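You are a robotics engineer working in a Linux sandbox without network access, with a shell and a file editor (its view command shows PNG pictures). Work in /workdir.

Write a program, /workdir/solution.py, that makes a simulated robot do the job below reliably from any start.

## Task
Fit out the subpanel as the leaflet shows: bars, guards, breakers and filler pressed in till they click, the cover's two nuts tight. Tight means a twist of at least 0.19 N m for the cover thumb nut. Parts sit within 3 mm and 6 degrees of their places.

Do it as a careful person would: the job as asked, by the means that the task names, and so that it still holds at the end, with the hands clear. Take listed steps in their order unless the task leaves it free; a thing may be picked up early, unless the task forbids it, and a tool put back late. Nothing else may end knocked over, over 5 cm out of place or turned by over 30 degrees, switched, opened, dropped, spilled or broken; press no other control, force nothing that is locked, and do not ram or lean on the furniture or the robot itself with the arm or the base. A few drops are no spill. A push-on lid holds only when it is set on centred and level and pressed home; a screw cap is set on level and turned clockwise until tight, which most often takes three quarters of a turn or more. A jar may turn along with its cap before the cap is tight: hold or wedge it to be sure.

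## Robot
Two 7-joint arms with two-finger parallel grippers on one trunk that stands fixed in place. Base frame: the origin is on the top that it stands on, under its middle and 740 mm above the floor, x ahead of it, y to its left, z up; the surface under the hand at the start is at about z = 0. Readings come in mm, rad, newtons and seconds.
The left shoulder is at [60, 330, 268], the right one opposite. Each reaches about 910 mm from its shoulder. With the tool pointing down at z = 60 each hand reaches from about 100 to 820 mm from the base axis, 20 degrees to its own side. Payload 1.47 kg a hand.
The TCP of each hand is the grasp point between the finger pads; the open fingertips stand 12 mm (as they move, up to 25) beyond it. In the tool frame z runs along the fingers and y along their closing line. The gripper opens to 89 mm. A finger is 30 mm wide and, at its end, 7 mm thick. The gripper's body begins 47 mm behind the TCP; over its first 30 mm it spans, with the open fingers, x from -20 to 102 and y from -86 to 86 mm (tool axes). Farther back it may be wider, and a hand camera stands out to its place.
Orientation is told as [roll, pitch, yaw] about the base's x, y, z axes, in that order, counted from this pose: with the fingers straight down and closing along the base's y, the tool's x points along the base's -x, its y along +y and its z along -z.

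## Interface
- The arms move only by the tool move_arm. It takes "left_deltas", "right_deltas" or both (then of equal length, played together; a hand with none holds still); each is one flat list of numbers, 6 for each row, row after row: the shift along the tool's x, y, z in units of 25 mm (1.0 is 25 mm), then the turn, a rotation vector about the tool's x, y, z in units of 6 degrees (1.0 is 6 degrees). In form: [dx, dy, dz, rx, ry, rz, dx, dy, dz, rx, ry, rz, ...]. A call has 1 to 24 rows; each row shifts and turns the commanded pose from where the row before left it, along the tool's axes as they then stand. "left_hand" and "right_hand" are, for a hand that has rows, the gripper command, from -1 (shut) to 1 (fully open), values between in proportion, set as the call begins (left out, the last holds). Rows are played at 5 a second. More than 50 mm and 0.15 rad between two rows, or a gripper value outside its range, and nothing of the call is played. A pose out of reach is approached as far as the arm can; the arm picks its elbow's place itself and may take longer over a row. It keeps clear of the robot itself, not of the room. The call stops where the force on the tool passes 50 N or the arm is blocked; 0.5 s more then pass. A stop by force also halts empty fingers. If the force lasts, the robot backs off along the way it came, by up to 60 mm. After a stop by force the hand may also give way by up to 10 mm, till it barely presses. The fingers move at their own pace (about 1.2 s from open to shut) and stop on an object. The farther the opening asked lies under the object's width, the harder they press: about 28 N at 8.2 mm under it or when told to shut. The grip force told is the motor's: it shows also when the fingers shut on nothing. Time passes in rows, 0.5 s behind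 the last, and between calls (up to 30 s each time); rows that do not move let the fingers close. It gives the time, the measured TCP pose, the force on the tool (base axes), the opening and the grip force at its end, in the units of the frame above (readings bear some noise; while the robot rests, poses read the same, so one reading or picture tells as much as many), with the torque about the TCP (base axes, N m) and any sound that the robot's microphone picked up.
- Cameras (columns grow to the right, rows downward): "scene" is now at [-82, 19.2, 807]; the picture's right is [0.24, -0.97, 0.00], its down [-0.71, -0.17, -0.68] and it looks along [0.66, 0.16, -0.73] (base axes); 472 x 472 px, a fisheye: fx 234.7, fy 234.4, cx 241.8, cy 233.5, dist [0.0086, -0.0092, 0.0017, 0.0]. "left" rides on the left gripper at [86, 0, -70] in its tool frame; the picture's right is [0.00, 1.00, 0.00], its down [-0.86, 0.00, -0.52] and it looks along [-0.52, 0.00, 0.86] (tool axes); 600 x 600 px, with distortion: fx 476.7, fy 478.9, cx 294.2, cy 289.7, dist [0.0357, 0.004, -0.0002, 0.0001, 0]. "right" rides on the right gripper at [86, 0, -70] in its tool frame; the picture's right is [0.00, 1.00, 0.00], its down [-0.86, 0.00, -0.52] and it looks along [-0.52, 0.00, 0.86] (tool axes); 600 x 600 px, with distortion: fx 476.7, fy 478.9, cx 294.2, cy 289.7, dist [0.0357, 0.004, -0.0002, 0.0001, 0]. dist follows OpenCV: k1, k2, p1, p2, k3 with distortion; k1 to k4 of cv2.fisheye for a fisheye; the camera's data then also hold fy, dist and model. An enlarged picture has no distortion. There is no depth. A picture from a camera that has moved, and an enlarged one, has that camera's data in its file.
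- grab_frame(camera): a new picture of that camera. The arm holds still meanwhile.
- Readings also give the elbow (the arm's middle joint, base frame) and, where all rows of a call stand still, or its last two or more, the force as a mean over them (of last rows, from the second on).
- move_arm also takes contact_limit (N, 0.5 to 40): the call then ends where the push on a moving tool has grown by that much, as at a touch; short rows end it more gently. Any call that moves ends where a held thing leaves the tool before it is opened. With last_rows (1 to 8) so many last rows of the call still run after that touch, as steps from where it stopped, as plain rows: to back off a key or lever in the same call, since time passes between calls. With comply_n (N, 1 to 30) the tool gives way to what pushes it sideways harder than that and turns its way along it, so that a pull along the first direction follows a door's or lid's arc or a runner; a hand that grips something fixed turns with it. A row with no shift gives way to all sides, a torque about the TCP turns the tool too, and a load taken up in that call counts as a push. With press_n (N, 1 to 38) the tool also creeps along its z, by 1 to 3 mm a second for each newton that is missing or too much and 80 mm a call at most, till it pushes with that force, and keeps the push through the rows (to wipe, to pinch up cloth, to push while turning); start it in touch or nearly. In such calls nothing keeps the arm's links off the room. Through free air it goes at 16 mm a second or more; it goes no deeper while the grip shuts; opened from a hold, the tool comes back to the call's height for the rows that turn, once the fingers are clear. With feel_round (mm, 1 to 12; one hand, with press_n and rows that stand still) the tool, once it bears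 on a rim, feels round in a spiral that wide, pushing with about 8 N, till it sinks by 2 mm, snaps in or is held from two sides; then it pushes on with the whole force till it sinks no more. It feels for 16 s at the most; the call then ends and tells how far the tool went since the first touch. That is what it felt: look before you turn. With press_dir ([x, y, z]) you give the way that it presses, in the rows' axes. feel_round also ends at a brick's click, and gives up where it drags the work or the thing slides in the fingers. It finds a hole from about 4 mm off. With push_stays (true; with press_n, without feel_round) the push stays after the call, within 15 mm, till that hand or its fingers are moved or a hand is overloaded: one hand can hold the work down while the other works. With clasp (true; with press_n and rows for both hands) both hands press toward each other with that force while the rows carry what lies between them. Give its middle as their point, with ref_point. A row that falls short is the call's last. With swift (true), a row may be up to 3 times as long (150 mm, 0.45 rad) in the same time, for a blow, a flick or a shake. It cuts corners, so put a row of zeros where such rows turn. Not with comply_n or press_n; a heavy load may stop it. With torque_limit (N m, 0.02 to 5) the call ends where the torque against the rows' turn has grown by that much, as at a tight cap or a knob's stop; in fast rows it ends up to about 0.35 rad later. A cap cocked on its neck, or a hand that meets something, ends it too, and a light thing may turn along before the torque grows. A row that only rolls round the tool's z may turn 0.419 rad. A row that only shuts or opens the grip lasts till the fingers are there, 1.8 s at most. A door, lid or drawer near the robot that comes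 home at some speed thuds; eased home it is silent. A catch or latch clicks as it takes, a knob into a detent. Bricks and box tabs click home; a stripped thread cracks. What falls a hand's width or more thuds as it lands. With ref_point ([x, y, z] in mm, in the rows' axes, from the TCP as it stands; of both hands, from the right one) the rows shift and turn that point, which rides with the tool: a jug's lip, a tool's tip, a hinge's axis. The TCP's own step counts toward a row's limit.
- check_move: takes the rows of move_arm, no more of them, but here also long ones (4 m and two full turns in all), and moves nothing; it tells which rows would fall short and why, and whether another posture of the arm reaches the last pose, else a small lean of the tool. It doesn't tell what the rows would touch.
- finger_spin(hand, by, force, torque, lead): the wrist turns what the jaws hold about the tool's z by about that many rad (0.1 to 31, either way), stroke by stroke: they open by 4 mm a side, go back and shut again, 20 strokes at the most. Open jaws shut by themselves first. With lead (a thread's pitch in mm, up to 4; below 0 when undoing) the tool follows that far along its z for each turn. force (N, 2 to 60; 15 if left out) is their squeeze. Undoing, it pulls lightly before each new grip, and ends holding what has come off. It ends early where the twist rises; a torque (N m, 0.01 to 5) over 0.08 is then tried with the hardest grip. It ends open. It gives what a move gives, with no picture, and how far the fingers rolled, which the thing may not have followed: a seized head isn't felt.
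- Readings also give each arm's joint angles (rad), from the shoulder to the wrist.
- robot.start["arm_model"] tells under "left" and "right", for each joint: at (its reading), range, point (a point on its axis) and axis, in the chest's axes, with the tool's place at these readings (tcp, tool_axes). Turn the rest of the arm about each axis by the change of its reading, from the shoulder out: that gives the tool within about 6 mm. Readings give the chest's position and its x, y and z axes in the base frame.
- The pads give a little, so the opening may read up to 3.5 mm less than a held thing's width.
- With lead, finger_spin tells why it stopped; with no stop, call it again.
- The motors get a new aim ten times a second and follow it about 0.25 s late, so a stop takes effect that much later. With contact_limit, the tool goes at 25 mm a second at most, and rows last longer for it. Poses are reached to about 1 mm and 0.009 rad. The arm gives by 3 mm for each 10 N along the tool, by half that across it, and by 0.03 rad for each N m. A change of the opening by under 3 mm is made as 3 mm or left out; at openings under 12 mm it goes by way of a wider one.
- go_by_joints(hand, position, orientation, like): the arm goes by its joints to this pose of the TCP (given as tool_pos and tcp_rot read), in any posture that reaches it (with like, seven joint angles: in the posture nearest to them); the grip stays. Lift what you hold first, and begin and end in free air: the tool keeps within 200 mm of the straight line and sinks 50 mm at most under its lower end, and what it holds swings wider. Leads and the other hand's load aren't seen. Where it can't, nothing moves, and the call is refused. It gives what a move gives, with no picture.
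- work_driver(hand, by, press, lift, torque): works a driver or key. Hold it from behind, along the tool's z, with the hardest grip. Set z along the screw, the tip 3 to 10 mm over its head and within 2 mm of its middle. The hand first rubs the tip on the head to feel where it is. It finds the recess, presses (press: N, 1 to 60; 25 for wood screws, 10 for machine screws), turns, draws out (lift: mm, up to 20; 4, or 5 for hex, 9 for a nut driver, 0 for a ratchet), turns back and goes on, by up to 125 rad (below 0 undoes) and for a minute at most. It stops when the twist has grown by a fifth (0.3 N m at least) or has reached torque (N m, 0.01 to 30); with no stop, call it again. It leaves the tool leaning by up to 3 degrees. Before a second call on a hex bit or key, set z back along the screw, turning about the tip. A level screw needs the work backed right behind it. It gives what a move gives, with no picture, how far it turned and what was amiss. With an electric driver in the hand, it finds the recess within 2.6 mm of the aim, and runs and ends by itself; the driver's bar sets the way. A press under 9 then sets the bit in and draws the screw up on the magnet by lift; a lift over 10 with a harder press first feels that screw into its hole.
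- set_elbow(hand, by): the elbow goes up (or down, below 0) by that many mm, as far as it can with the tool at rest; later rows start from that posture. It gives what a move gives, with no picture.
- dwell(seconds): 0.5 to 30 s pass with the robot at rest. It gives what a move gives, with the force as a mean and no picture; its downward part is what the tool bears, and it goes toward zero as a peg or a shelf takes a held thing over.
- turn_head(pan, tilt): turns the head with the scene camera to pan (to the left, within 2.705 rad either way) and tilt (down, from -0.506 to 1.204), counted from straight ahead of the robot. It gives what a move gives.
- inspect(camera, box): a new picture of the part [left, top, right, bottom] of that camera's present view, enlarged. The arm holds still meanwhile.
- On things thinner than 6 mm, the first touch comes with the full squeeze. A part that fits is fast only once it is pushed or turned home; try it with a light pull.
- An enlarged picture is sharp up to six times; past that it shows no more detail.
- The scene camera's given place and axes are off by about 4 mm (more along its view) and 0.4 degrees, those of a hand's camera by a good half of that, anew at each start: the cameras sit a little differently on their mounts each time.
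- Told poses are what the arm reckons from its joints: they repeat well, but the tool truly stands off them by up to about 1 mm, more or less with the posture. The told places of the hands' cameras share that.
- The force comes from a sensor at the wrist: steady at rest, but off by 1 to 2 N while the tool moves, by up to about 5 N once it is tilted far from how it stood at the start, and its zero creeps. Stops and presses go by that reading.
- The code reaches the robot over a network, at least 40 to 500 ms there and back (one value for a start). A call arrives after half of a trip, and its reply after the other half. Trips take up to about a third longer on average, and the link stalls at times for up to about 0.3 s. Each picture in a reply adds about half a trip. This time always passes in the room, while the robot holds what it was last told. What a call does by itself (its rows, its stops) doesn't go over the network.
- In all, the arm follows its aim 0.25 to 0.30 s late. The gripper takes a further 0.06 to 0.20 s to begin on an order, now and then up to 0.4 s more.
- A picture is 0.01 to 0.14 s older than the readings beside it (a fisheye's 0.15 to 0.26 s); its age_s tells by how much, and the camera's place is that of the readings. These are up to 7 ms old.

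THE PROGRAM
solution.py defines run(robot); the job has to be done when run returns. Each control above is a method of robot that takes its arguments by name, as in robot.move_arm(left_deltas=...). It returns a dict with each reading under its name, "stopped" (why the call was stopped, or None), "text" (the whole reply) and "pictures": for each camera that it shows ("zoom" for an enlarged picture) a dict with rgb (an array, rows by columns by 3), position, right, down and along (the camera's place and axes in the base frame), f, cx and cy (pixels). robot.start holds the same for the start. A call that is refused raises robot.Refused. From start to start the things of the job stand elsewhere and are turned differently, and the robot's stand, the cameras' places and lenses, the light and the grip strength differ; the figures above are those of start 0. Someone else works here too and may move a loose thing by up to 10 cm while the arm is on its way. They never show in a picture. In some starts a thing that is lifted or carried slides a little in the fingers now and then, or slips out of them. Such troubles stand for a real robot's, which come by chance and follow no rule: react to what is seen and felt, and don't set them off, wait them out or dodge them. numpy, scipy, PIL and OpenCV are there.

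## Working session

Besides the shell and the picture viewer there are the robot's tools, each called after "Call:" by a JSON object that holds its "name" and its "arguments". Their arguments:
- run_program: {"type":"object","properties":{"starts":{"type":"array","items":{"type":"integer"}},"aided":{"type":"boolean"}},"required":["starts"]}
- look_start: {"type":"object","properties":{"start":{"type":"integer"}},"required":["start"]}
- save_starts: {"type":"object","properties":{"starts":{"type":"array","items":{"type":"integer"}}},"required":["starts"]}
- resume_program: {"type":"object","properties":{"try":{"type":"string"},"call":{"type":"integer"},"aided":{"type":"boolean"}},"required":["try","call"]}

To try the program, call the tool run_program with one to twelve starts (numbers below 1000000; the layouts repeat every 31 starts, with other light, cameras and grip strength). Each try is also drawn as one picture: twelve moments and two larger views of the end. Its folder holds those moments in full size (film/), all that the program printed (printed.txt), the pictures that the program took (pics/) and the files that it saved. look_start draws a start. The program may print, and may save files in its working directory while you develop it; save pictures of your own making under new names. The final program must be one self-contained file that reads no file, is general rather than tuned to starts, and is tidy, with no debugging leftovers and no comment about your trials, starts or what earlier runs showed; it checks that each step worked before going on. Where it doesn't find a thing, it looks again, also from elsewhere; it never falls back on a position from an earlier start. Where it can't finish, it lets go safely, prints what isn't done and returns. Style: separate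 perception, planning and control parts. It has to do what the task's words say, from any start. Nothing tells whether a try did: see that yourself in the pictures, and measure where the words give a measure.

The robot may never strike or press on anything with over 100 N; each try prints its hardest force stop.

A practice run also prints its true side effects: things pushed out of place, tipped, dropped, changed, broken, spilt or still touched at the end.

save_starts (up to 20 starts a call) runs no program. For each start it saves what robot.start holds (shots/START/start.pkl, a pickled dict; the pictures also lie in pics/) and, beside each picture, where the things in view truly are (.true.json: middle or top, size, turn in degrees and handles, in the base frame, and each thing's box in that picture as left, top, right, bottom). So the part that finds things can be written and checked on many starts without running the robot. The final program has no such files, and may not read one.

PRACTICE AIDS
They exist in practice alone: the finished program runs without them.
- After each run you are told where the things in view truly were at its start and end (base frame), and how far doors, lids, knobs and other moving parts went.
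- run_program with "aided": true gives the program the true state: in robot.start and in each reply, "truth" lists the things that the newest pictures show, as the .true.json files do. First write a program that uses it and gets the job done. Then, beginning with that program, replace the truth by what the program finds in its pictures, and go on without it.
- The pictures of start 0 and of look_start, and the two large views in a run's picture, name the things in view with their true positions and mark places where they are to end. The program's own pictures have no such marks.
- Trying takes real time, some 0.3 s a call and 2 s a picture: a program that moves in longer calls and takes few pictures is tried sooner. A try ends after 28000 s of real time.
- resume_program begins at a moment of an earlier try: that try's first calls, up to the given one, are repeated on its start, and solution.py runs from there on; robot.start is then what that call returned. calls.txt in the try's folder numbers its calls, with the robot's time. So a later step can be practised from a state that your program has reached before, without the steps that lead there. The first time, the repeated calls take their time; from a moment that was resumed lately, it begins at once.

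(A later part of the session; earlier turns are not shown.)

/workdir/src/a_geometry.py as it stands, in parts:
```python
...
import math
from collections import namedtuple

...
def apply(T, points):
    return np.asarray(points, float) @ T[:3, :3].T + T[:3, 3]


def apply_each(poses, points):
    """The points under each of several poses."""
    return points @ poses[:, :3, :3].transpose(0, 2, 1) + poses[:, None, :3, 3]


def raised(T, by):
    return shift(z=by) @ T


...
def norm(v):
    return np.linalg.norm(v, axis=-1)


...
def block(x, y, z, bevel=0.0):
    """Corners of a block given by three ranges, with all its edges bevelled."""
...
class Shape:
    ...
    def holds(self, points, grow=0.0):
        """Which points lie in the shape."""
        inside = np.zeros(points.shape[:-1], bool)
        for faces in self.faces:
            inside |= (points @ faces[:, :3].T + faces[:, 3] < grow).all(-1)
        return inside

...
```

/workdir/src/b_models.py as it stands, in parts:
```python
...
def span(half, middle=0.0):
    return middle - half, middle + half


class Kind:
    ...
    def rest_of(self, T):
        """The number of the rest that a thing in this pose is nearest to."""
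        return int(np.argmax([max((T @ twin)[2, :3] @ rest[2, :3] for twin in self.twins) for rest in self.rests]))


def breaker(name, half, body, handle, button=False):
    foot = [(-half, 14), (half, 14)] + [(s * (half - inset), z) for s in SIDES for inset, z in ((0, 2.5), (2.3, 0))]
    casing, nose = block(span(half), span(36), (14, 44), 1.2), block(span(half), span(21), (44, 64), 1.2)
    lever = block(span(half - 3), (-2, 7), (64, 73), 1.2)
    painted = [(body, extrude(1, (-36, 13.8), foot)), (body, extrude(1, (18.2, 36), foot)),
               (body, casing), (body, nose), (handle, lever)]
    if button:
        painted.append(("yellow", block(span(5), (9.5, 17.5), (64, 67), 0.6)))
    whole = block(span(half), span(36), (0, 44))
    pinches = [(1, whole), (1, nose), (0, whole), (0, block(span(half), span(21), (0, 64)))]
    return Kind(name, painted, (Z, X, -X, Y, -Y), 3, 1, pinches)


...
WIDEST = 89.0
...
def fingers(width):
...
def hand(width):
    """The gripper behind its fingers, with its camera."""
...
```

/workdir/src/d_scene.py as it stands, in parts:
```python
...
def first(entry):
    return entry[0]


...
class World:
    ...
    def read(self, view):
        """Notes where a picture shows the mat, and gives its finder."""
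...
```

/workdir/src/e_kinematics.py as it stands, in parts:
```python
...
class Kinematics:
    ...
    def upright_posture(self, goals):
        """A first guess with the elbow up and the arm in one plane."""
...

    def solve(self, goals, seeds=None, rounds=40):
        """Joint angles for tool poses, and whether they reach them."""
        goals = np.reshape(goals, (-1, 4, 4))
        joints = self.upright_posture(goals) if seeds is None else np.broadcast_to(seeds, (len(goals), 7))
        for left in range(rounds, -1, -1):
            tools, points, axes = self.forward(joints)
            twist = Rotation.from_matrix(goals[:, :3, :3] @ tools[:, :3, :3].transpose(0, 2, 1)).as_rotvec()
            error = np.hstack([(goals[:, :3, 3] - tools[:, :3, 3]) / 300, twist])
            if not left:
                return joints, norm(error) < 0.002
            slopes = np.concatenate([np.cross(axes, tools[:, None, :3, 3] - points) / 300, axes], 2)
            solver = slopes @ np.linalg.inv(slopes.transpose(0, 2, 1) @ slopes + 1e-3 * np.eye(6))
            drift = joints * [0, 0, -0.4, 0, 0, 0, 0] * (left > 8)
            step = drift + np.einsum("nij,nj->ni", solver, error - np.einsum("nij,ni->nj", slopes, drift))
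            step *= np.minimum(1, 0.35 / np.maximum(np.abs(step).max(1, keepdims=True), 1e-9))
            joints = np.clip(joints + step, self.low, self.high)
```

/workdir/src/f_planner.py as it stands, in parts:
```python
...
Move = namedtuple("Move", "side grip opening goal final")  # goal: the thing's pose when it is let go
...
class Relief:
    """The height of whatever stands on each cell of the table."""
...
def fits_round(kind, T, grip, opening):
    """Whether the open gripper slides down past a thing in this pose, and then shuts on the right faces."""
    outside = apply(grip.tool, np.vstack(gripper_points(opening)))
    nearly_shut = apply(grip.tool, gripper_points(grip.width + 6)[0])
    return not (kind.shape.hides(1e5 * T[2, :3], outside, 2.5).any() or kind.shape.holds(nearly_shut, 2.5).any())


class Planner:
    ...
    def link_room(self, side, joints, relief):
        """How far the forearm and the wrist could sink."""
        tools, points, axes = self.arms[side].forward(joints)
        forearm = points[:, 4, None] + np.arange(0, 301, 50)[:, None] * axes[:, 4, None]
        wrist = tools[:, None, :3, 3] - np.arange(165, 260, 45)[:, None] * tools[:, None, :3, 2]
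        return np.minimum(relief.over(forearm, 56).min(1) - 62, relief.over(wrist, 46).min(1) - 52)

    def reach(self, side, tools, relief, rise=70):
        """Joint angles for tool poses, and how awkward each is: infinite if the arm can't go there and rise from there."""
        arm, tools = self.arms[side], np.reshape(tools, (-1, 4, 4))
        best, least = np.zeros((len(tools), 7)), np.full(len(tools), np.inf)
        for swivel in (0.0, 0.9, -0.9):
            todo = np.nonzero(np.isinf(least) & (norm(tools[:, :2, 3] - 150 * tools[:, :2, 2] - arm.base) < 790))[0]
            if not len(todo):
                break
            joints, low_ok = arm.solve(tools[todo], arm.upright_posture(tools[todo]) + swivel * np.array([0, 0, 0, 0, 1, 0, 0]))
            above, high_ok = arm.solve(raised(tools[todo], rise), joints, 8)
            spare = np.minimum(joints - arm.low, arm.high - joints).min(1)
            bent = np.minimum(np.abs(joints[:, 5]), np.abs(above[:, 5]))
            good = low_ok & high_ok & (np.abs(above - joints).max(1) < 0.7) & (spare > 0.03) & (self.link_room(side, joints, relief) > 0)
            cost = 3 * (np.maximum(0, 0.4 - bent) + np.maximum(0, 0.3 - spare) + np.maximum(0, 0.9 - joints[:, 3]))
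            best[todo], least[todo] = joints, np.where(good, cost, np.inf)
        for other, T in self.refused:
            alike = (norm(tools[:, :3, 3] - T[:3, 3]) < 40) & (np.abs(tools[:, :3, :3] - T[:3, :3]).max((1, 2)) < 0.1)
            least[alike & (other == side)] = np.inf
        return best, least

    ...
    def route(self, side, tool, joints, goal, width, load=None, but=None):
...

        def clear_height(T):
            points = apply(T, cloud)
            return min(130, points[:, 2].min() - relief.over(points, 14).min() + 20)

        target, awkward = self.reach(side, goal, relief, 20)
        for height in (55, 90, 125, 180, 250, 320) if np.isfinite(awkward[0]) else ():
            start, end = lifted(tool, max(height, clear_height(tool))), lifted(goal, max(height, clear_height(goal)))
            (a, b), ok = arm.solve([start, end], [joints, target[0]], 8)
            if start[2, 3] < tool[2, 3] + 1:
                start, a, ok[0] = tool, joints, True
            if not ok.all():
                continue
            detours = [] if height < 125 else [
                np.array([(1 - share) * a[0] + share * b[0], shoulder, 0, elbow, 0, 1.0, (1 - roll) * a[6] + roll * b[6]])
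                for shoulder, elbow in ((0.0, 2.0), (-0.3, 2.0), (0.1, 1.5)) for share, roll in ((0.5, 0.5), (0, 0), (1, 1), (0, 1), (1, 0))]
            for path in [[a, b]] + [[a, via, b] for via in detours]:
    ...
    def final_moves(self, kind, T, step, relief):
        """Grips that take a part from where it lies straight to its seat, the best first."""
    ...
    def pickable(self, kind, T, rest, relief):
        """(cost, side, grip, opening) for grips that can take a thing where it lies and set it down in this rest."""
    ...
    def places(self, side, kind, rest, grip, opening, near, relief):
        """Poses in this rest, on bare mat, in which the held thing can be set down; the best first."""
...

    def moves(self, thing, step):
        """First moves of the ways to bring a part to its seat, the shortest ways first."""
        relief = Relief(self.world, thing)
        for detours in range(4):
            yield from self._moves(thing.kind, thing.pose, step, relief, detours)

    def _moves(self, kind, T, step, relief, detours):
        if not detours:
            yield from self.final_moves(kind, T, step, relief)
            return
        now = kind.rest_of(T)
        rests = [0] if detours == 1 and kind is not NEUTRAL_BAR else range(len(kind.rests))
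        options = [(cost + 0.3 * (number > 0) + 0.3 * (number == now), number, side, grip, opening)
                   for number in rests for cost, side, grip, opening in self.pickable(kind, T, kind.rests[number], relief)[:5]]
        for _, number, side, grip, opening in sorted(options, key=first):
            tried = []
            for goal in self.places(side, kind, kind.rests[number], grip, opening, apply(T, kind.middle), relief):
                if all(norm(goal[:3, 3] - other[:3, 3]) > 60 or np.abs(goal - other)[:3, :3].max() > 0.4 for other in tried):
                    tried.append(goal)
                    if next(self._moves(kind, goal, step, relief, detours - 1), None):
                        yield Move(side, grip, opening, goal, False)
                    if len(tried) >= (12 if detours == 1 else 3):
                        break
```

Call:
{"name": "run_program", "arguments": {"starts": [17]}}

```text
start 17: the program ran to its end; ended at 161 s after 96 calls; force stops 0; side effects: none; picture: runs/015_start17/film.png
truly, at the start (base frame, mm): subpanel cover middle [311.0, -474.0, 11.0], turned -14.0 degrees; neutral bar middle [456.0, 164.0, 7.0], turned -107.0 degrees; ground bar middle [341.0, 202.0, 7.0], turned -168.0 degrees; lug guard middle [624.0, 197.0, 10.0], turned 5.0 degrees; lug guard middle [187.0, 221.0, 10.0], turned -113.0 degrees; main breaker middle [478.0, 42.0, 25.0], turned -168.0 degrees; blue-handled breaker middle [137.0, -110.0, 12.0], turned 143.0 degrees; red-handled breaker middle [248.0, 383.0, 12.0], turned 90.0 degrees; red-handled breaker middle [456.0, 346.0, 12.0], turned 84.0 degrees; blue-handled breaker middle [313.0, 98.0, 12.0], turned 80.0 degrees; ground fault breaker middle [49.0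, 194.0, 12.0], turned -92.0 degrees; filler plate middle [213.0, 154.0, 9.0], turned -32.0 degrees; cover thumb nut middle [471.0, -245.0, 7.0], turned -154.0 degrees; subpanel leaflet middle [634.0, -120.0, 133.0], turned -90.0 degrees; pipe block middle [350.0, -710.0, 13.0], turned -90.0 degrees
truly, at the end (base frame, mm): subpanel cover middle [311.0, -474.0, 11.0], turned -14.0 degrees; neutral bar middle [456.0, 164.0, 7.0], turned -107.0 degrees; ground bar middle [341.0, 202.0, 7.0], turned -168.0 degrees; lug guard middle [624.0, 197.0, 10.0], turned 5.0 degrees; lug guard middle [187.0, 221.0, 10.0], turned -113.0 degrees; main breaker middle [478.0, 42.0, 25.0], turned -168.0 degrees; blue-handled breaker middle [137.0, -110.0, 12.0], turned 143.0 degrees; red-handled breaker middle [456.0, 346.0, 12.0], turned 84.0 degrees; blue-handled breaker middle [313.0, 98.0, 12.0], turned 80.0 degrees; ground fault breaker middle [49.0, 194.0, 12.0], turned -92.0 degrees; filler plate middle [213.0, 154.0, 9.0], turned -32.0 degrees; cover thumb nut middle [231.0, 54.0, 7.0], turned -125.0 degrees; air fill valve middle [238.0, -750.0, 21.0], turned -90.0 degrees; valve dust cap middle [238.0, -680.0, 8.0], turned -90.0 degrees; pipe stopper middle [320.0, -710.0, 26.0], turned -90.0 degrees; pipe stopper middle [320.0, -760.0, 26.0], turned -90.0 degrees
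grip 36 t=5.5 p=[462.6  28.1 289.9] F=[0.2 0.2 0. ] M=[-0.03  0.03  0.  ] w=36.0 gf=0.0
0 0 0 [-0.  -0.8  0.   2.9  0.   1.1 -0. ] [('2', 'joint 4 at its end', 183.0)]
0 90 0 [ 0.  -0.8 -0.   2.9 -0.   1.1  1.6] [('2', 'joint 4 at its end', 181.0)]
0 180 0 [-0.5 -0.9  0.5  2.9  0.4  1.2  2.8] [('2', " meet the robot's body", 206.0)]
0 0 20 [-0.  -0.5  0.   2.6  0.   1.3 -0. ] [('2', " meet the robot's body", 98.0)]
0 90 20 [-0.  -0.5  0.   2.6  0.   1.3  1.6] [('2', " meet the robot's body", 129.0)]
0 180 20 [-0.9 -0.7  0.9  2.6  0.4  1.4  2.7] [('2', " meet the robot's body", 147.0)]
0 0 35 [-0.1 -0.2  0.1  2.5  0.   1.5 -0. ] [('2', " meet the robot's body", 98.0)]
0 90 35 [ 0.  -0.2 -0.   2.5 -0.   1.5  1.6] [('2', " meet the robot's body", 122.0)]
0 180 35 [-1.6  1.1  1.8  2.4 -0.6  1.8 -2.3] [('2', " meet the robot's body", 116.0)]
0 90 50 [ 0.1  0.1 -0.1  2.3  0.   1.7  1.6] [('2', " meet the robot's body", 119.0)]
1 0 0 [ 1.5 -0.7 -1.1  2.5  2.4 -1.1 -2.2] [('2', " meet the robot's body", 129.0)]
1 90 0 [-0.7 -0.3  0.6  2.5 -3.  -0.9 -1.8] [('2', " meet the robot's body", 159.0)]
1 180 0 [ 1.8 -1.1 -1.1  2.6  2.2 -1.4  1.3] [('2', " meet the robot's body", 182.0)]
1 0 20 none
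1 90 20 none
1 180 20 none
1 0 35 none
1 90 35 none
1 180 35 [-0.8  0.5  1.   2.1  2.8 -1.4  0.4] [('2', " meet the robot's body", 116.0)]
1 90 50 none
```

```bash
cd /workdir; python3 - <<'E'
p='src/f_planner.py'; s=open(p).read()
s=s.replace("        forearm = points[:, 4, None] + np.arange(0, 301, 50)[:, None] * axes[:, 4, None]\n",
"""        back = axes[:, 4] * np.sign(((points[:, 3] - points[:, 4]) * axes[:, 4]).sum(1))[:, None]
        forearm = points[:, 4, None] + np.arange(0, 301, 50)[:, None] * back[:, None]
""")
a=s.index('    def reach('); b=s.index('            above, high_ok')
s=s[:a]+'''    def clear_of_feet(self, tools):
        """Whether the robot lets the gripper come so near to the feet of its arms."""
        points = apply_each(tools, np.vstack(fingers(WIDEST) + hand(WIDEST)[:2]))
        return np.all([(norm(points[..., :2] - arm.base) > np.where(points[..., 2] < 60, 72, 62)).all(1) for arm in self.arms.values()], 0)

    def reach(self, side, tools, relief, rise=70):
        """Joint angles for tool poses, and how awkward each is: infinite if the arm can't go there and rise from there."""
        arm, tools = self.arms[side], np.reshape(tools, (-1, 4, 4))
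        best, least = np.zeros((len(tools), 7)), np.full(len(tools), np.inf)
        possible = (norm(tools[:, :2, 3] - 150 * tools[:, :2, 2] - arm.base) < 760) & self.clear_of_feet(tools)
        for elbow, wrist in ((0, 0), (0, 0.9), (0, -0.9), (0.9, 0.6), (-0.9, -0.6)):
            todo = np.nonzero(np.isinf(least) & possible)[0]
            if not len(todo):
                break
            seeds = arm.upright_posture(tools[todo]) + (-0.7 * elbow, -abs(elbow), elbow, abs(elbow), wrist, 0, -0.6 * elbow)
            joints, low_ok = arm.solve(tools[todo], seeds, 30 if not elbow else 8)
            joints, low_ok = arm.solve(tools[todo], joints, 8)
'''+s[b:]
s=s.replace("(np.abs(above - joints).max(1) < 0.7) & (spare > 0.03)","(np.abs(above - joints).max(1) < 0.8) & (spare > 0.01)")
s=s.replace("            joints, low_ok = arm.solve(tools[todo], seeds, 30 if not elbow else 8)\n            joints, low_ok = arm.solve(tools[todo], joints, 8)\n","            joints, low_ok = arm.solve(tools[todo], seeds, 30, not elbow)\n")
s=s.replace("arm.solve(raised(tools[todo], rise), joints, 8)","arm.solve(raised(tools[todo], rise), joints, 8, False)").replace("[joints, target[0]], 8)","[joints, target[0]], 12, False)")
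s=s.replace("kind.shape.holds(nearly_shut, 2.5)","kind.shape.holds(nearly_shut, 2.0)")
a=s.index('    def moves(')
s=s[:a]+'''    def moves(self, thing, step):
        """First moves of the ways to bring a part to its seat, the shortest ways first."""
        kind, relief = thing.kind, Relief(self.world, thing)
        failures = Counter()  # how often a rest has led nowhere with so many moves left

        @functools.cache
        def options(key):
            T = np.reshape(key, (4, 4))
            found = [(cost + 0.3 * (number > 0) + 0.3 * (number == kind.rest_of(T)), number, *way)
                     for number, rest in enumerate(kind.rests) for cost, *way in self.pickable(kind, T, rest, relief)[:6]]
            return sorted(found, key=first)

        def search(T, left):
            if not left:
                yield from self.final_moves(kind, T, step, relief)
                return
            patience = 24 if left == 1 else 3
            for _, number, side, grip, opening in options(tuple(T.flat)):
                tried = []
                for goal in self.places(side, kind, kind.rests[number], grip, opening, apply(T, kind.middle), relief):
                    if failures[number, left] >= patience or len(tried) >= patience / 2:
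                        break
                    if all(norm(goal[:3, 3] - other[:3, 3]) > 80 or np.abs(goal - other)[:3, :3].max() > 0.4 for other in tried):
                        tried.append(goal)
                        if next(search(goal, left - 1), None):
                            yield Move(side, grip, opening, goal, False)
                        else:
                            failures[number, left] += 1

        for detours in range(4):
            yield from search(thing.pose, detours)
'''
s=s.replace('''                tried = []
                for goal in self.places(side, kind, kind.rests[number], grip, opening, apply(T, kind.middle), relief):
''','''                tried, places = [], self.places(side, kind, kind.rests[number], grip, opening, apply(T, kind.middle), relief)
                for goal in places if failures[number, left] < patience else ():
''')
open(p,'w').write(s)
p='src/a_geometry.py'; s=open(p).read()
s=s.replace("from collections import namedtuple","from collections import Counter, namedtuple")
open(p,'w').write(s)
p='src/e_kinematics.py'; s=open(p).read()
s=s.replace("seeds=None, rounds=40):","seeds=None, rounds=40, elbow_up=True):").replace("* (left > 8)","* (elbow_up and left > 8)")
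s=s.replace('''            solver = slopes @''','''            solver = slopes @''')
open(p,'w').write(s)
p='src/b_models.py'; s=open(p).read()
s=s.replace('''(0, block(span(half), span(21), (0, 64)))]
''','''(0, block(span(half), span(21), (0, 64))),
               (2, block(span(half - 2), (-21, -2), (0, 64)))]
''')
open(p,'w').write(s)
E
export OMP_NUM_THREADS=1 OPENBLAS_NUM_THREADS=1; time (timeout 400 python3 dev/t_plan.py 1 5 10 & timeout 400 python3 dev/t_plan.py 3 19 20; wait)
```

```text
1 gro[FAIL(41,607 r1)]18s neu[2:-7>83/w16 F] mai[FAIL(463,374 r1)] blu[0:-23>67/w72 F] blu[0:-23>67/w72 F] red[0:-38>52/w72 F] red[0:-0>90/w42 F] nut[Fr] fil[FAIL(139,388 r0)]
3 gro[1:-0>-0/w16 2:-7>83/w16 0:-30>60/w13 F]25s neu[2:-7>83/w16 2:-45>-45/w13 Fr]13s mai[0:-0>90/w42 F] blu[1:45>45/w72 0:-23>67/w72 F]12s blu[0:52>-38/w72 F] red[1:0>0/w72 0:-0>90/w42 F]8s red[0:-23>67/w72 F] gro[0:52>-38/w72 F] nut[Fr] nut[Fr] fil[Fr]
5 gro[FAIL(141,343 r1)] neu[2:-7>83/w16 0:60>-30/w13 F]16s gua[R0:7>7/w22 Fr] mai[0:-38>52/w72 F]5s blu[FAIL(460,342 r1)] blu[0:52>-38/w72 F] red[0:-23>67/w72 F] red[4:60>-30/w64 0:83>-7/w24 F]9s gro[0:-15>75/w72 F] cov[Fr]
19 gro[FAIL(360,71 r1)]11s neu[2:-7>83/w16 2:60>60/w13 F]14s gua[0:7>7/w22 F] gua[Fr] mai[0:-23>67/w72 F] blu[0:68>-22/w72 F] blu[0:52>-38/w72 F] red[0:-23>67/w72 F] red[1:7>7/w72 0:-23>67/w72 F]7s gro[0:60>-30/w42 F] cov[Fr] fil[Fr]
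10 gro[R1:0>0/w16 R2:-15>75/w16 0:52>-38/w13 Fr]22s neu[2:-7>83/w16 2:60>60/w13 F]14s mai[0:-38>52/w72 F] blu[0:-23>67/w72 F] blu[0:-23>67/w72 F] red[0:52>-38/w72 F] red[4:60>-30/w64 0:45>-45/w24 F]15s gro[1:-7>-7/w72 0:-23>67/w72 F]7s
20 gro[2:52>-38/w16 0:-30>60/w13 F]10s neu[2:-7>83/w16 Fr] mai[1:-7>-7/w72 0:-38>52/w72 F]10s blu[0:-23>67/w72 F] blu[0:-23>67/w72 F] red[4:-38>52/w64 0:45>-45/w24 F]14s gro[0:52>-38/w72 F] cov[Fr]
real	3m0.244s
user	5m38.291s
sys	0m2.239s
```

```bash
cd /workdir; ls; ls src dev data | head -150; wc -l src/*.py dev/*.py
```

```text
data
dev
pics
runs
shots
solution.py
src
start0
data:
boxdims.pkl
cal006.npy
survey0.pkl
survey1.pkl
survey10.pkl
survey11.pkl
survey12.pkl
survey13.pkl
survey14.pkl
survey15.pkl
survey16.pkl
survey17.pkl
survey18.pkl
survey19.pkl
survey2.pkl
survey20.pkl
survey21.pkl
survey22.pkl
survey23.pkl
survey24.pkl
survey25.pkl
survey26.pkl
survey27.pkl
survey28.pkl
survey29.pkl
survey3.pkl
survey30.pkl
survey4.pkl
survey5.pkl
survey6.pkl
survey7.pkl
survey8.pkl
survey9.pkl
world0.pkl
world1.pkl
world10.pkl
world11.pkl
world12.pkl
world13.pkl
world14.pkl
world15.pkl
world16.pkl
world17.pkl
world18.pkl
world19.pkl
world2.pkl
world20.pkl
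world21.pkl
world22.pkl
world23.pkl
world24.pkl
world25.pkl
world26.pkl
world27.pkl
world28.pkl
world29.pkl
world3.pkl
world30.pkl
world4.pkl
world5.pkl
world6.pkl
world7.pkl
world8.pkl
world9.pkl

dev:
base.py
data.py
dev_list.py
dev_list2.py
dimfit.py
exp1.py
exp2.py
exp3.py
exp4.py
kin.py
lib.py
mont.py
pic.py
sweep.py
t_detect.py
t_plan.py
tri.py
x_ctl.py
xbuild.sh

src:
a_geometry.py
b_models.py
c_matching.py
d_scene.py
e_kinematics.py
f_planner.py
  176 src/a_geometry.py
  195 src/b_models.py
  178 src/c_matching.py
  283 src/d_scene.py
   66 src/e_kinematics.py
  319 src/f_planner.py
   49 dev/base.py
   13 dev/data.py
   10 dev/dev_list.py
   12 dev/dev_list2.py
   32 dev/dimfit.py
   41 dev/exp1.py
   22 dev/exp2.py
   19 dev/exp3.py
   28 dev/exp4.py
   42 dev/kin.py
   51 dev/lib.py
   21 dev/mont.py
    2 dev/pic.py
   67 dev/sweep.py
   30 dev/t_detect.py
   27 dev/t_plan.py
   13 dev/tri.py
   59 dev/x_ctl.py
 1755 total
```

```bash
cd /workdir; cat src/a_geometry.py src/b_models.py
```

```text
import functools
import itertools
import math
from collections import Counter, namedtuple

import cv2
import numpy as np
from scipy.spatial import ConvexHull
from scipy.spatial.transform import Rotation

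# =============================================================================
# Geometry: millimetres and radians; a pose is a 4 x 4 matrix
# =============================================================================

X, Y, Z = np.eye(3)
DEG = math.pi / 180


def pose(position=(0, 0, 0), rotation=np.eye(3)):
    T = np.eye(4)
    T[:3, :3], T[:3, 3] = rotation, position
    return T


def shift(x=0.0, y=0.0, z=0.0):
    return pose((x, y, z))


def turn(axis, angle):
    return pose(rotation=Rotation.from_rotvec(np.multiply(axis, angle)).as_matrix())


def flat(x, y, yaw):
    c, s = math.cos(yaw), math.sin(yaw)
    return np.array([[c, -s, 0, x], [s, c, 0, y], [0, 0, 1, 0], [0, 0, 0, 1]])


def nudge(v):
    """The pose of a shift and a rotation vector, six numbers."""
    return pose(v[:3], Rotation.from_rotvec(v[3:6]).as_matrix())


def inverse(T):
    return pose(-T[:3, :3].T @ T[:3, 3], T[:3, :3].T)


def apply(T, points):
    return np.asarray(points, float) @ T[:3, :3].T + T[:3, 3]


def apply_each(poses, points):
    """The points under each of several poses."""
    return points @ poses[:, :3, :3].transpose(0, 2, 1) + poses[:, None, :3, 3]


def raised(T, by):
    return shift(z=by) @ T


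def rotvec(T):
    return Rotation.from_matrix(T[:3, :3]).as_rotvec()


def norm(v):
    return np.linalg.norm(v, axis=-1)


def unit(v):
    return v / np.maximum(norm(v), 1e-9)[..., None]


def wrap(angle):
    return (angle + math.pi) % (2 * math.pi) - math.pi


def heading(v):
    return math.atan2(v[1], v[0])


def block(x, y, z, bevel=0.0):
    """Corners of a block given by three ranges, with all its edges bevelled."""
    spans = np.sort(np.array([x, y, z], float), axis=1)
    middle, half = spans.mean(1), np.diff(spans)[:, 0] / 2
    signs = np.array(list(itertools.product((-1, 1), repeat=3)))
    if not bevel:
        return middle + signs * half
    return np.vstack([middle + signs * (half - bevel * (1 - axis)) for axis in np.eye(3)])


def extrude(axis, span, outline):
    """Corners of a prism along x (0) or y (1); the outline is in the other of them and z."""
    return np.array([(a, b, z) if axis == 0 else (b, a, z) for a in span for b, z in outline], float)


def lathe(x, y, outline, sides=16):
    """Corners of an upright round body; the outline is in radius and height."""
    angles = np.arange(sides) * 2 * math.pi / sides
    return np.array([(x + r * math.cos(a), y + r * math.sin(a), z) for r, z in outline for a in angles])


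def surface(solids, spacing):
    """Points spread over these solids' faces, their corners among them."""
    points = list(solids)
    for a, b, c in np.vstack([solid[ConvexHull(solid).simplices] for solid in solids]):
        count = math.ceil(1.5 * max(norm(b - a), norm(c - a), norm(c - b)) / spacing)
        weights = np.mgrid[:count + 1, :count + 1].reshape(2, -1).T / count
        points.append(a + weights[weights.sum(1) <= 1] @ [b - a, c - a])
    points = np.vstack(points)
    return points[np.unique(np.floor(points / spacing), axis=0, return_index=True)[1]]


class Shape:
    """A union of convex solids, with its edges cut into short pieces for matching."""

    def __init__(self, solids, piece=8.0, marks=()):
        self.solids = [np.asarray(s, float) for s in solids]
        faces = [self._faces(s) for s in self.solids]
        most = max(map(len, faces))
        self.faces = np.array([np.vstack([f, np.repeat(f[:1], most - len(f), 0)]) for f in faces])
        self.corners = np.vstack(self.solids)
        self.low, self.high = self.corners.min(0), self.corners.max(0)
        edges = [e for s, f in zip(self.solids, faces) for e in self._edges(s, f)]
        edges += [(np.array(a, float), np.array(b, float), n, n) for a, b, n in marks]
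        pieces = []
        for number, (a, b, n1, n2) in enumerate(edges):
            count = math.ceil(norm(b - a) / piece)
            for k in range(count):
                pieces.append((a + (b - a) * (k + 0.5) / count, (b - a) / (2 * count), n1, n2, [number] * 3))
        pieces = np.array(pieces)
        middle, _, n1, n2, _ = pieces.transpose(1, 0, 2)
        seam = (self.holds(middle + 0.2 * (n1 - n2)) | self.holds(middle + 0.2 * (n2 - n1))) & ~self.holds(middle + 0.2 * (n1 + n2))
        self.middle, self.half, self.normal1, self.normal2, self.edge = pieces[~seam | (norm(n1 - n2) < 1e-6)].transpose(1, 0, 2)
        bend = (self.normal1 * self.normal2).sum(1)
        self.smooth = (bend > math.cos(25 * DEG)) & (bend < 0.9999)

    @staticmethod
    def _faces(corners):
        equations = ConvexHull(corners).equations
        return equations[np.unique(equations.round(4), axis=0, return_index=True)[1]]

    @staticmethod
    def _edges(corners, faces):
        on = np.abs(corners @ faces[:, :3].T + faces[:, 3]) < 1e-3
        for i, j in zip(*np.nonzero(np.triu(on.T.astype(int) @ on, 1) >= 2)):
            ends = corners[on[:, i] & on[:, j]]
            along = ends @ np.cross(faces[i, :3], faces[j, :3])
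            a, b = ends[along.argmin()], ends[along.argmax()]
            if norm(b - a) > 1.7:
                yield a, b, faces[i, :3], faces[j, :3]

    def holds(self, points, grow=0.0):
        """Which points lie in the shape."""
        inside = np.zeros(points.shape[:-1], bool)
        for faces in self.faces:
            inside |= (points @ faces[:, :3].T + faces[:, 3] < grow).all(-1)
        return inside

    def hides(self, eye, points, grow=-0.15):
        """Which points lie in or behind the shape, seen from the eye (both in its frame)."""
        hidden = np.zeros(len(points), bool)
        for faces in self.faces:
            depth = faces[:, :3] @ eye + faces[:, 3] - grow
            slope = (points - eye) @ faces[:, :3].T
            cross = -depth / np.where(np.abs(slope) < 1e-9, 1e-9, slope)
            enter = np.where(slope <= -1e-9, cross, 0).max(1)
            leave = np.where(slope > -1e-9, cross, 1).min(1)
            hidden |= np.maximum(enter, 0) < np.minimum(leave, 1)
        return hidden

    def visible(self, eye):
        """Indices of the edge pieces that are seen from the eye."""
        sight = unit(eye - self.middle)
        front1, front2 = (sight * self.normal1).sum(1) > 0, (sight * self.normal2).sum(1) > 0
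        index = np.nonzero(np.where(self.smooth, front1 ^ front2, front1 | front2))[0]
        return index[~self.hides(eye, self.middle[index])]



# =============================================================================
# Models: the subpanel, its parts, the leaflet's steps and the gripper.
# The box's x runs to the robot's right and its y away from the robot.
# =============================================================================

SIDES = (-1, 1)


def span(half, middle=0.0):
    return middle - half, middle + half


class Kind:
    """A sort of thing: how it looks, how it can lie, and between which faces it can be pinched.

    painted: (paint, solid) pairs.
    ups: those of its axes that can point up when it lies still; so many of the first are the usual ones.
    repeat: how often it looks the same in a full turn about its z.
    pinches: (axis, block): the block's two faces across that axis take the fingers.
    """

    def __init__(self, name, painted, ups=(Z,), usual=1, repeat=1, pinches=(), marks=(), piece=6.0):
        self.name, self.usual, self.repeat, self.pinches = name, usual, repeat, pinches
        self.paints = [paint for paint, _ in painted]
        self.shape = Shape([solid for _, solid in painted], piece, marks)
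        self.middle = (self.shape.low + self.shape.high) / 2
        self.radius = norm(self.shape.corners - self.middle).max()
        self.twins = [turn(Z, 2 * math.pi * k / repeat) for k in range(repeat)]
        self.rests = [self._rest(up) for up in ups]

    def _rest(self, up):
        T = turn(X, math.pi) if up[2] < 0 else turn(np.cross(up, Z), math.pi / 2)
        middle = apply(T, self.middle)
        return shift(-middle[0], -middle[1], -apply(T, self.shape.corners)[:, 2].min()) @ T

    def rest_of(self, T):
        """The number of the rest that a thing in this pose is nearest to."""
        return int(np.argmax([max((T @ twin)[2, :3] @ rest[2, :3] for twin in self.twins) for rest in self.rests]))


def breaker(name, half, body, handle, button=False):
    foot = [(-half, 14), (half, 14)] + [(s * (half - inset), z) for s in SIDES for inset, z in ((0, 2.5), (2.3, 0))]
    casing, nose = block(span(half), span(36), (14, 44), 1.2), block(span(half), span(21), (44, 64), 1.2)
    lever = block(span(half - 3), (-2, 7), (64, 73), 1.2)
    painted = [(body, extrude(1, (-36, 13.8), foot)), (body, extrude(1, (18.2, 36), foot)),
               (body, casing), (body, nose), (handle, lever)]
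    if button:
        painted.append(("yellow", block(span(5), (9.5, 17.5), (64, 67), 0.6)))
    whole = block(span(half), span(36), (0, 44))
    pinches = [(1, whole), (1, nose), (0, whole), (0, block(span(half), span(21), (0, 64))),
               (2, block(span(half - 2), (-21, -2), (0, 64)))]
    return Kind(name, painted, (Z, X, -X, Y, -Y), 3, 1, pinches)


def bar(name, screws, paint):
    body = block(span(7 * screws + 1), span(6.5), (0, 16), 1.2)
    heads = [lathe(14 * k - 7 * (screws - 1), 0, [(3.9, 16), (3.9, 16.9)], 10) for k in range(screws)]
    return Kind(name, [(paint, solid) for solid in [body] + heads], (Z, Y, X, -Z), 2, 2, [(axis, body) for axis in range(3)])


def tray(x, y, inner, floor, top, wall, lead, deep):
    """A holder on its pedestal: four walls, each with a sloping lead-in."""
    def section(middle, half, s):
        return [(middle + s * (half + out), z) for out, z in ((0, floor), (wall, floor), (wall, top), (lead, top), (0, top - deep))]
    solids = [block(span(inner[0] + wall, x), span(inner[1] + wall, y), (4, floor), 1)]
    for s in SIDES:
        solids += [extrude(0, span(inner[0], x), section(y, inner[1], s)),
                   extrude(1, span(inner[1] + wall, y), section(x, inner[0], s))]
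    return solids


def bay(number):
    return (number - 4.5) * 25.4


RIM = 66.0
HOLDERS, LUGS, STUDS = [(35, -66), (-60, 66)], [(30, 66), (75, 66)], [(116, 56), (-116, -70)]


def box():
    solids = [block(span(131), span(91), (0, 4))]
    for s in SIDES:
        solids += [block(span(135), (s * 91, s * 95), (0, RIM + 0.3)), block((s * 131, s * 135), span(91), (0, RIM + 0.3)),
                   block((s * 135, s * 157), span(11), (0, 3))]
    solids += tray(0, 0, (101.9, 36.6), 19, 30, 5, 2, 3)
    solids += [extrude(1, span(36.6), [(bay(k + 0.5) + dx, z) for dx, z in ((-2.45, 19), (2.45, 19), (0, 21.6))]) for k in range(2, 8)]
    solids += [extrude(0, span(7, bay(k)), [(14.75, 19), (17.25, 19), (17.25, 28), (16, 31), (14.75, 28)]) for k in range(1, 9)]
    for (x, y), half in zip(HOLDERS, (36.5, 50.5)):
        solids += tray(x, y, (half, 7), 37, 41, 3.5, 1.8, 2)
    for x, y in LUGS:
        solids += [block(span(12, x), span(12, y), (4, 39), 1),
                   np.vstack([block(span(a, x), span(b, y), (39, top)) for a, b, top in ((7, 5, 51), (5, 7, 51), (5, 5, 53))])]
    for x, y in STUDS:
        solids += [lathe(x, y, [(7, 4), (7, RIM)]), lathe(x, y, [(3, RIM), (3, 82), (2, 83)])]
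    return Kind("box", [("steel", solid) for solid in solids], piece=7.93)


def cover():
    plate = [block(span(137), (s * 22.2, s * 97), (0, 2)) for s in SIDES] + [block((s * 103, s * 137), span(22.2), (0, 2)) for s in SIDES]
    handle = block(span(27), (-50, -38), (2, 22), 1.2)
    holes = [lathe(x, y, [(4, 2)], 12) for x, y in STUDS]
    marks = [(ring[k - 1], ring[k], Z) for ring in holes for k in range(12)]
    return Kind("cover", [("grey", solid) for solid in plate] + [("dark", handle)], pinches=[(1, handle)], marks=marks, piece=9.0)


def guard():
    walls = [block(span(11), (s * 7.4, s * 11), (0, 15)) for s in SIDES] + [block((s * 7.4, s * 11), span(7.4), (0, 15)) for s in SIDES]
    painted = [("yellow", solid) for solid in walls + [block(span(11), span(11), (15, 19), 0.9)]]
    return Kind("guard", painted, (Z, X, -Z), 1, 4, [(axis, block(span(11), span(11), (0, 19))) for axis in (0, 1)], piece=5.0)


def nut():
    marks = [(ring[k - 1], ring[k], normal) for z, normal in ((0, -Z), (14, Z)) for ring in [lathe(0, 0, [(3.5, z)], 10)] for k in range(10)]
    return Kind("nut", [("brass", lathe(0, 0, [(11, 0), (11, 14)], 24))], (Z, X), 1, 24,
                [(1, block(span(4), span(11), (0, 14)))], marks)


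def filler():
    plug, handle = block(span(10.5), span(21.6), (0, 6)), block(span(6), span(16), (8, 18), 1.2)
    painted = [("dark", plug), ("dark", block(span(12), span(26), (6, 8))), ("dark", handle)]
    return Kind("filler", painted, (Z, X, -Z), 1, 2, [(0, handle), (1, handle), (1, block(span(12), span(26), (3, 11)))], piece=5.0)


BOX, COVER, GUARD, NUT, FILLER = box(), cover(), guard(), nut(), filler()
GROUND_BAR, NEUTRAL_BAR = bar("ground bar", 5, "brass"), bar("neutral bar", 7, "silver")
MAIN = breaker("main breaker", 25, "dark", "white")
BLUE = breaker("blue breaker", 12, "dark", "blue")
RED = breaker("red breaker", 12, "grey", "red")
FAULT = breaker("ground fault breaker", 12, "white", "dark", button=True)
LEAFLET = Kind("leaflet", [("white", extrude(0, span(210), [(-96, 0), (-93, 0), (10, 265), (13, 265)])),
                           ("grey", block(span(210), (-92, 96), (0, 3)))], piece=20.0)
COLUMN = Kind("arm's foot", [("white", lathe(0, 0, [(64, 0), (64, 12)])), ("white", lathe(0, 0, [(50, 12), (50, 330)])),
                             ("white", block((-112, -50), span(22), (15, 70)))], piece=50.0)
MAST = Kind("mast", [("grey", lathe(0, 0, [(51, 0), (51, 50)])), ("dark", block((-70, 78), span(27), (50, 130))),
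                     ("dark", np.vstack([lathe(-5, 0, [(24, 130)]), lathe(-85, 0, [(24, 850)])]))], piece=100.0)
PARTS = [GROUND_BAR, NEUTRAL_BAR, GUARD, MAIN, BLUE, RED, FAULT, NUT, FILLER]

WIDEST = 89.0
CAMERA = pose((86, 0, -70), turn(Y, -0.5434)[:3, :3] @ turn(Z, math.pi / 2)[:3, :3])  # in the tool's frame
PAD = 15.5  # half the width of a finger


def fingertip(width):
    """How far the fingertips stand beyond the TCP at this opening."""
    return math.sqrt(55 ** 2 - (width / 2 - 8.9) ** 2) - 29.5


def fingers(width):
    tip, inner = fingertip(width), width / 2
    solids = []
    for s in SIDES:
        solids += [block(span(PAD), (s * inner, s * (inner + 7)), (tip - 42, tip)),
                   block(span(8.5), (s * (inner + 7), s * (inner + 13)), (tip - 46, tip - 10))]
    return solids


def hand(width):
    """The gripper behind its fingers, with its camera."""
    tip, inner = fingertip(width), width / 2
    link = [(inner + 5, tip - 42), (inner + 16, tip - 42), (inner + 38, tip - 65), (inner + 48, tip - 76), (inner + 36, tip - 86), (inner, tip - 70)]
    camera = block((73, 117), span(14), (-100, -62))
    return [extrude(0, span(12), [(s * y, z) for y, z in link]) for s in SIDES] + [
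        np.vstack([block(span(22), span(50), (-60, -47)), block(span(38), span(45), (-150, -130))]),
        block((-58, -32), span(16), (-120, -82)), camera, np.vstack([block((80, 95), span(8), (-100, -85)), block((30, 40), span(8), (-135, -120))])]


def hanging(position, yaw, lean=0.0):
    """A tool pose with the camera toward yaw; lean tips the fingers toward the camera's side."""
    return pose(position) @ turn(Z, yaw) @ turn(X, math.pi) @ turn(Y, lean)


Grip = namedtuple("Grip", "tool width")  # the tool's pose in the thing's frame, and the thing's width there
Step = namedtuple("Step", "name kind seat grips")


def from_above(width, tip, places, yaws=(0, math.pi)):
    """Grips with the fingertips at this height of a part, which leave them room at its seat."""
    return [Grip(hanging((x, y, tip + fingertip(width)), yaw), width) for x, y in places for yaw in yaws]


def leaflet_steps():
    along_bar = from_above(13, 6, [(x, 0) for x in (0, -10, 10, -20, 20)])
    by_handle = from_above(9, 65, [(0, 2.5)])
    steps = [Step(kind.name, kind, shift(*at, 37), along_bar) for kind, at in zip((GROUND_BAR, NEUTRAL_BAR), HOLDERS)]
    steps += [Step(f"{which} guard", GUARD, shift(*at, 39), from_above(22, 5, [(0, 0)], (math.pi / 2, -math.pi / 2)))
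              for which, at in zip(("left", "right"), LUGS)]
    steps += [Step(MAIN.name, MAIN, shift(bay(1.5), 0, 19), by_handle)]
    steps += [Step(f"{kind.name} in bay {n}", kind, shift(bay(n), 0, 19), by_handle) for kind, n in ((BLUE, 3), (BLUE, 6), (RED, 4), (RED, 5))]
    steps += [Step(FAULT.name, FAULT, shift(bay(7), 0, 19), from_above(42, 50, [(5, 0)]))]
    steps += [Step(COVER.name, COVER, shift(z=RIM), from_above(12, 7, [(0, -44)]))]
    steps += [Step(f"{which} nut", NUT, shift(*at, RIM + 2), from_above(22, 3, [(0, 0)], np.arange(4) * math.pi / 2))
              for which, at in zip(("far", "near"), STUDS)]
    return steps + [Step(FILLER.name, FILLER, shift(bay(8), 0, RIM - 4), from_above(32, 9.5, [(4.5, 0)]))]
```

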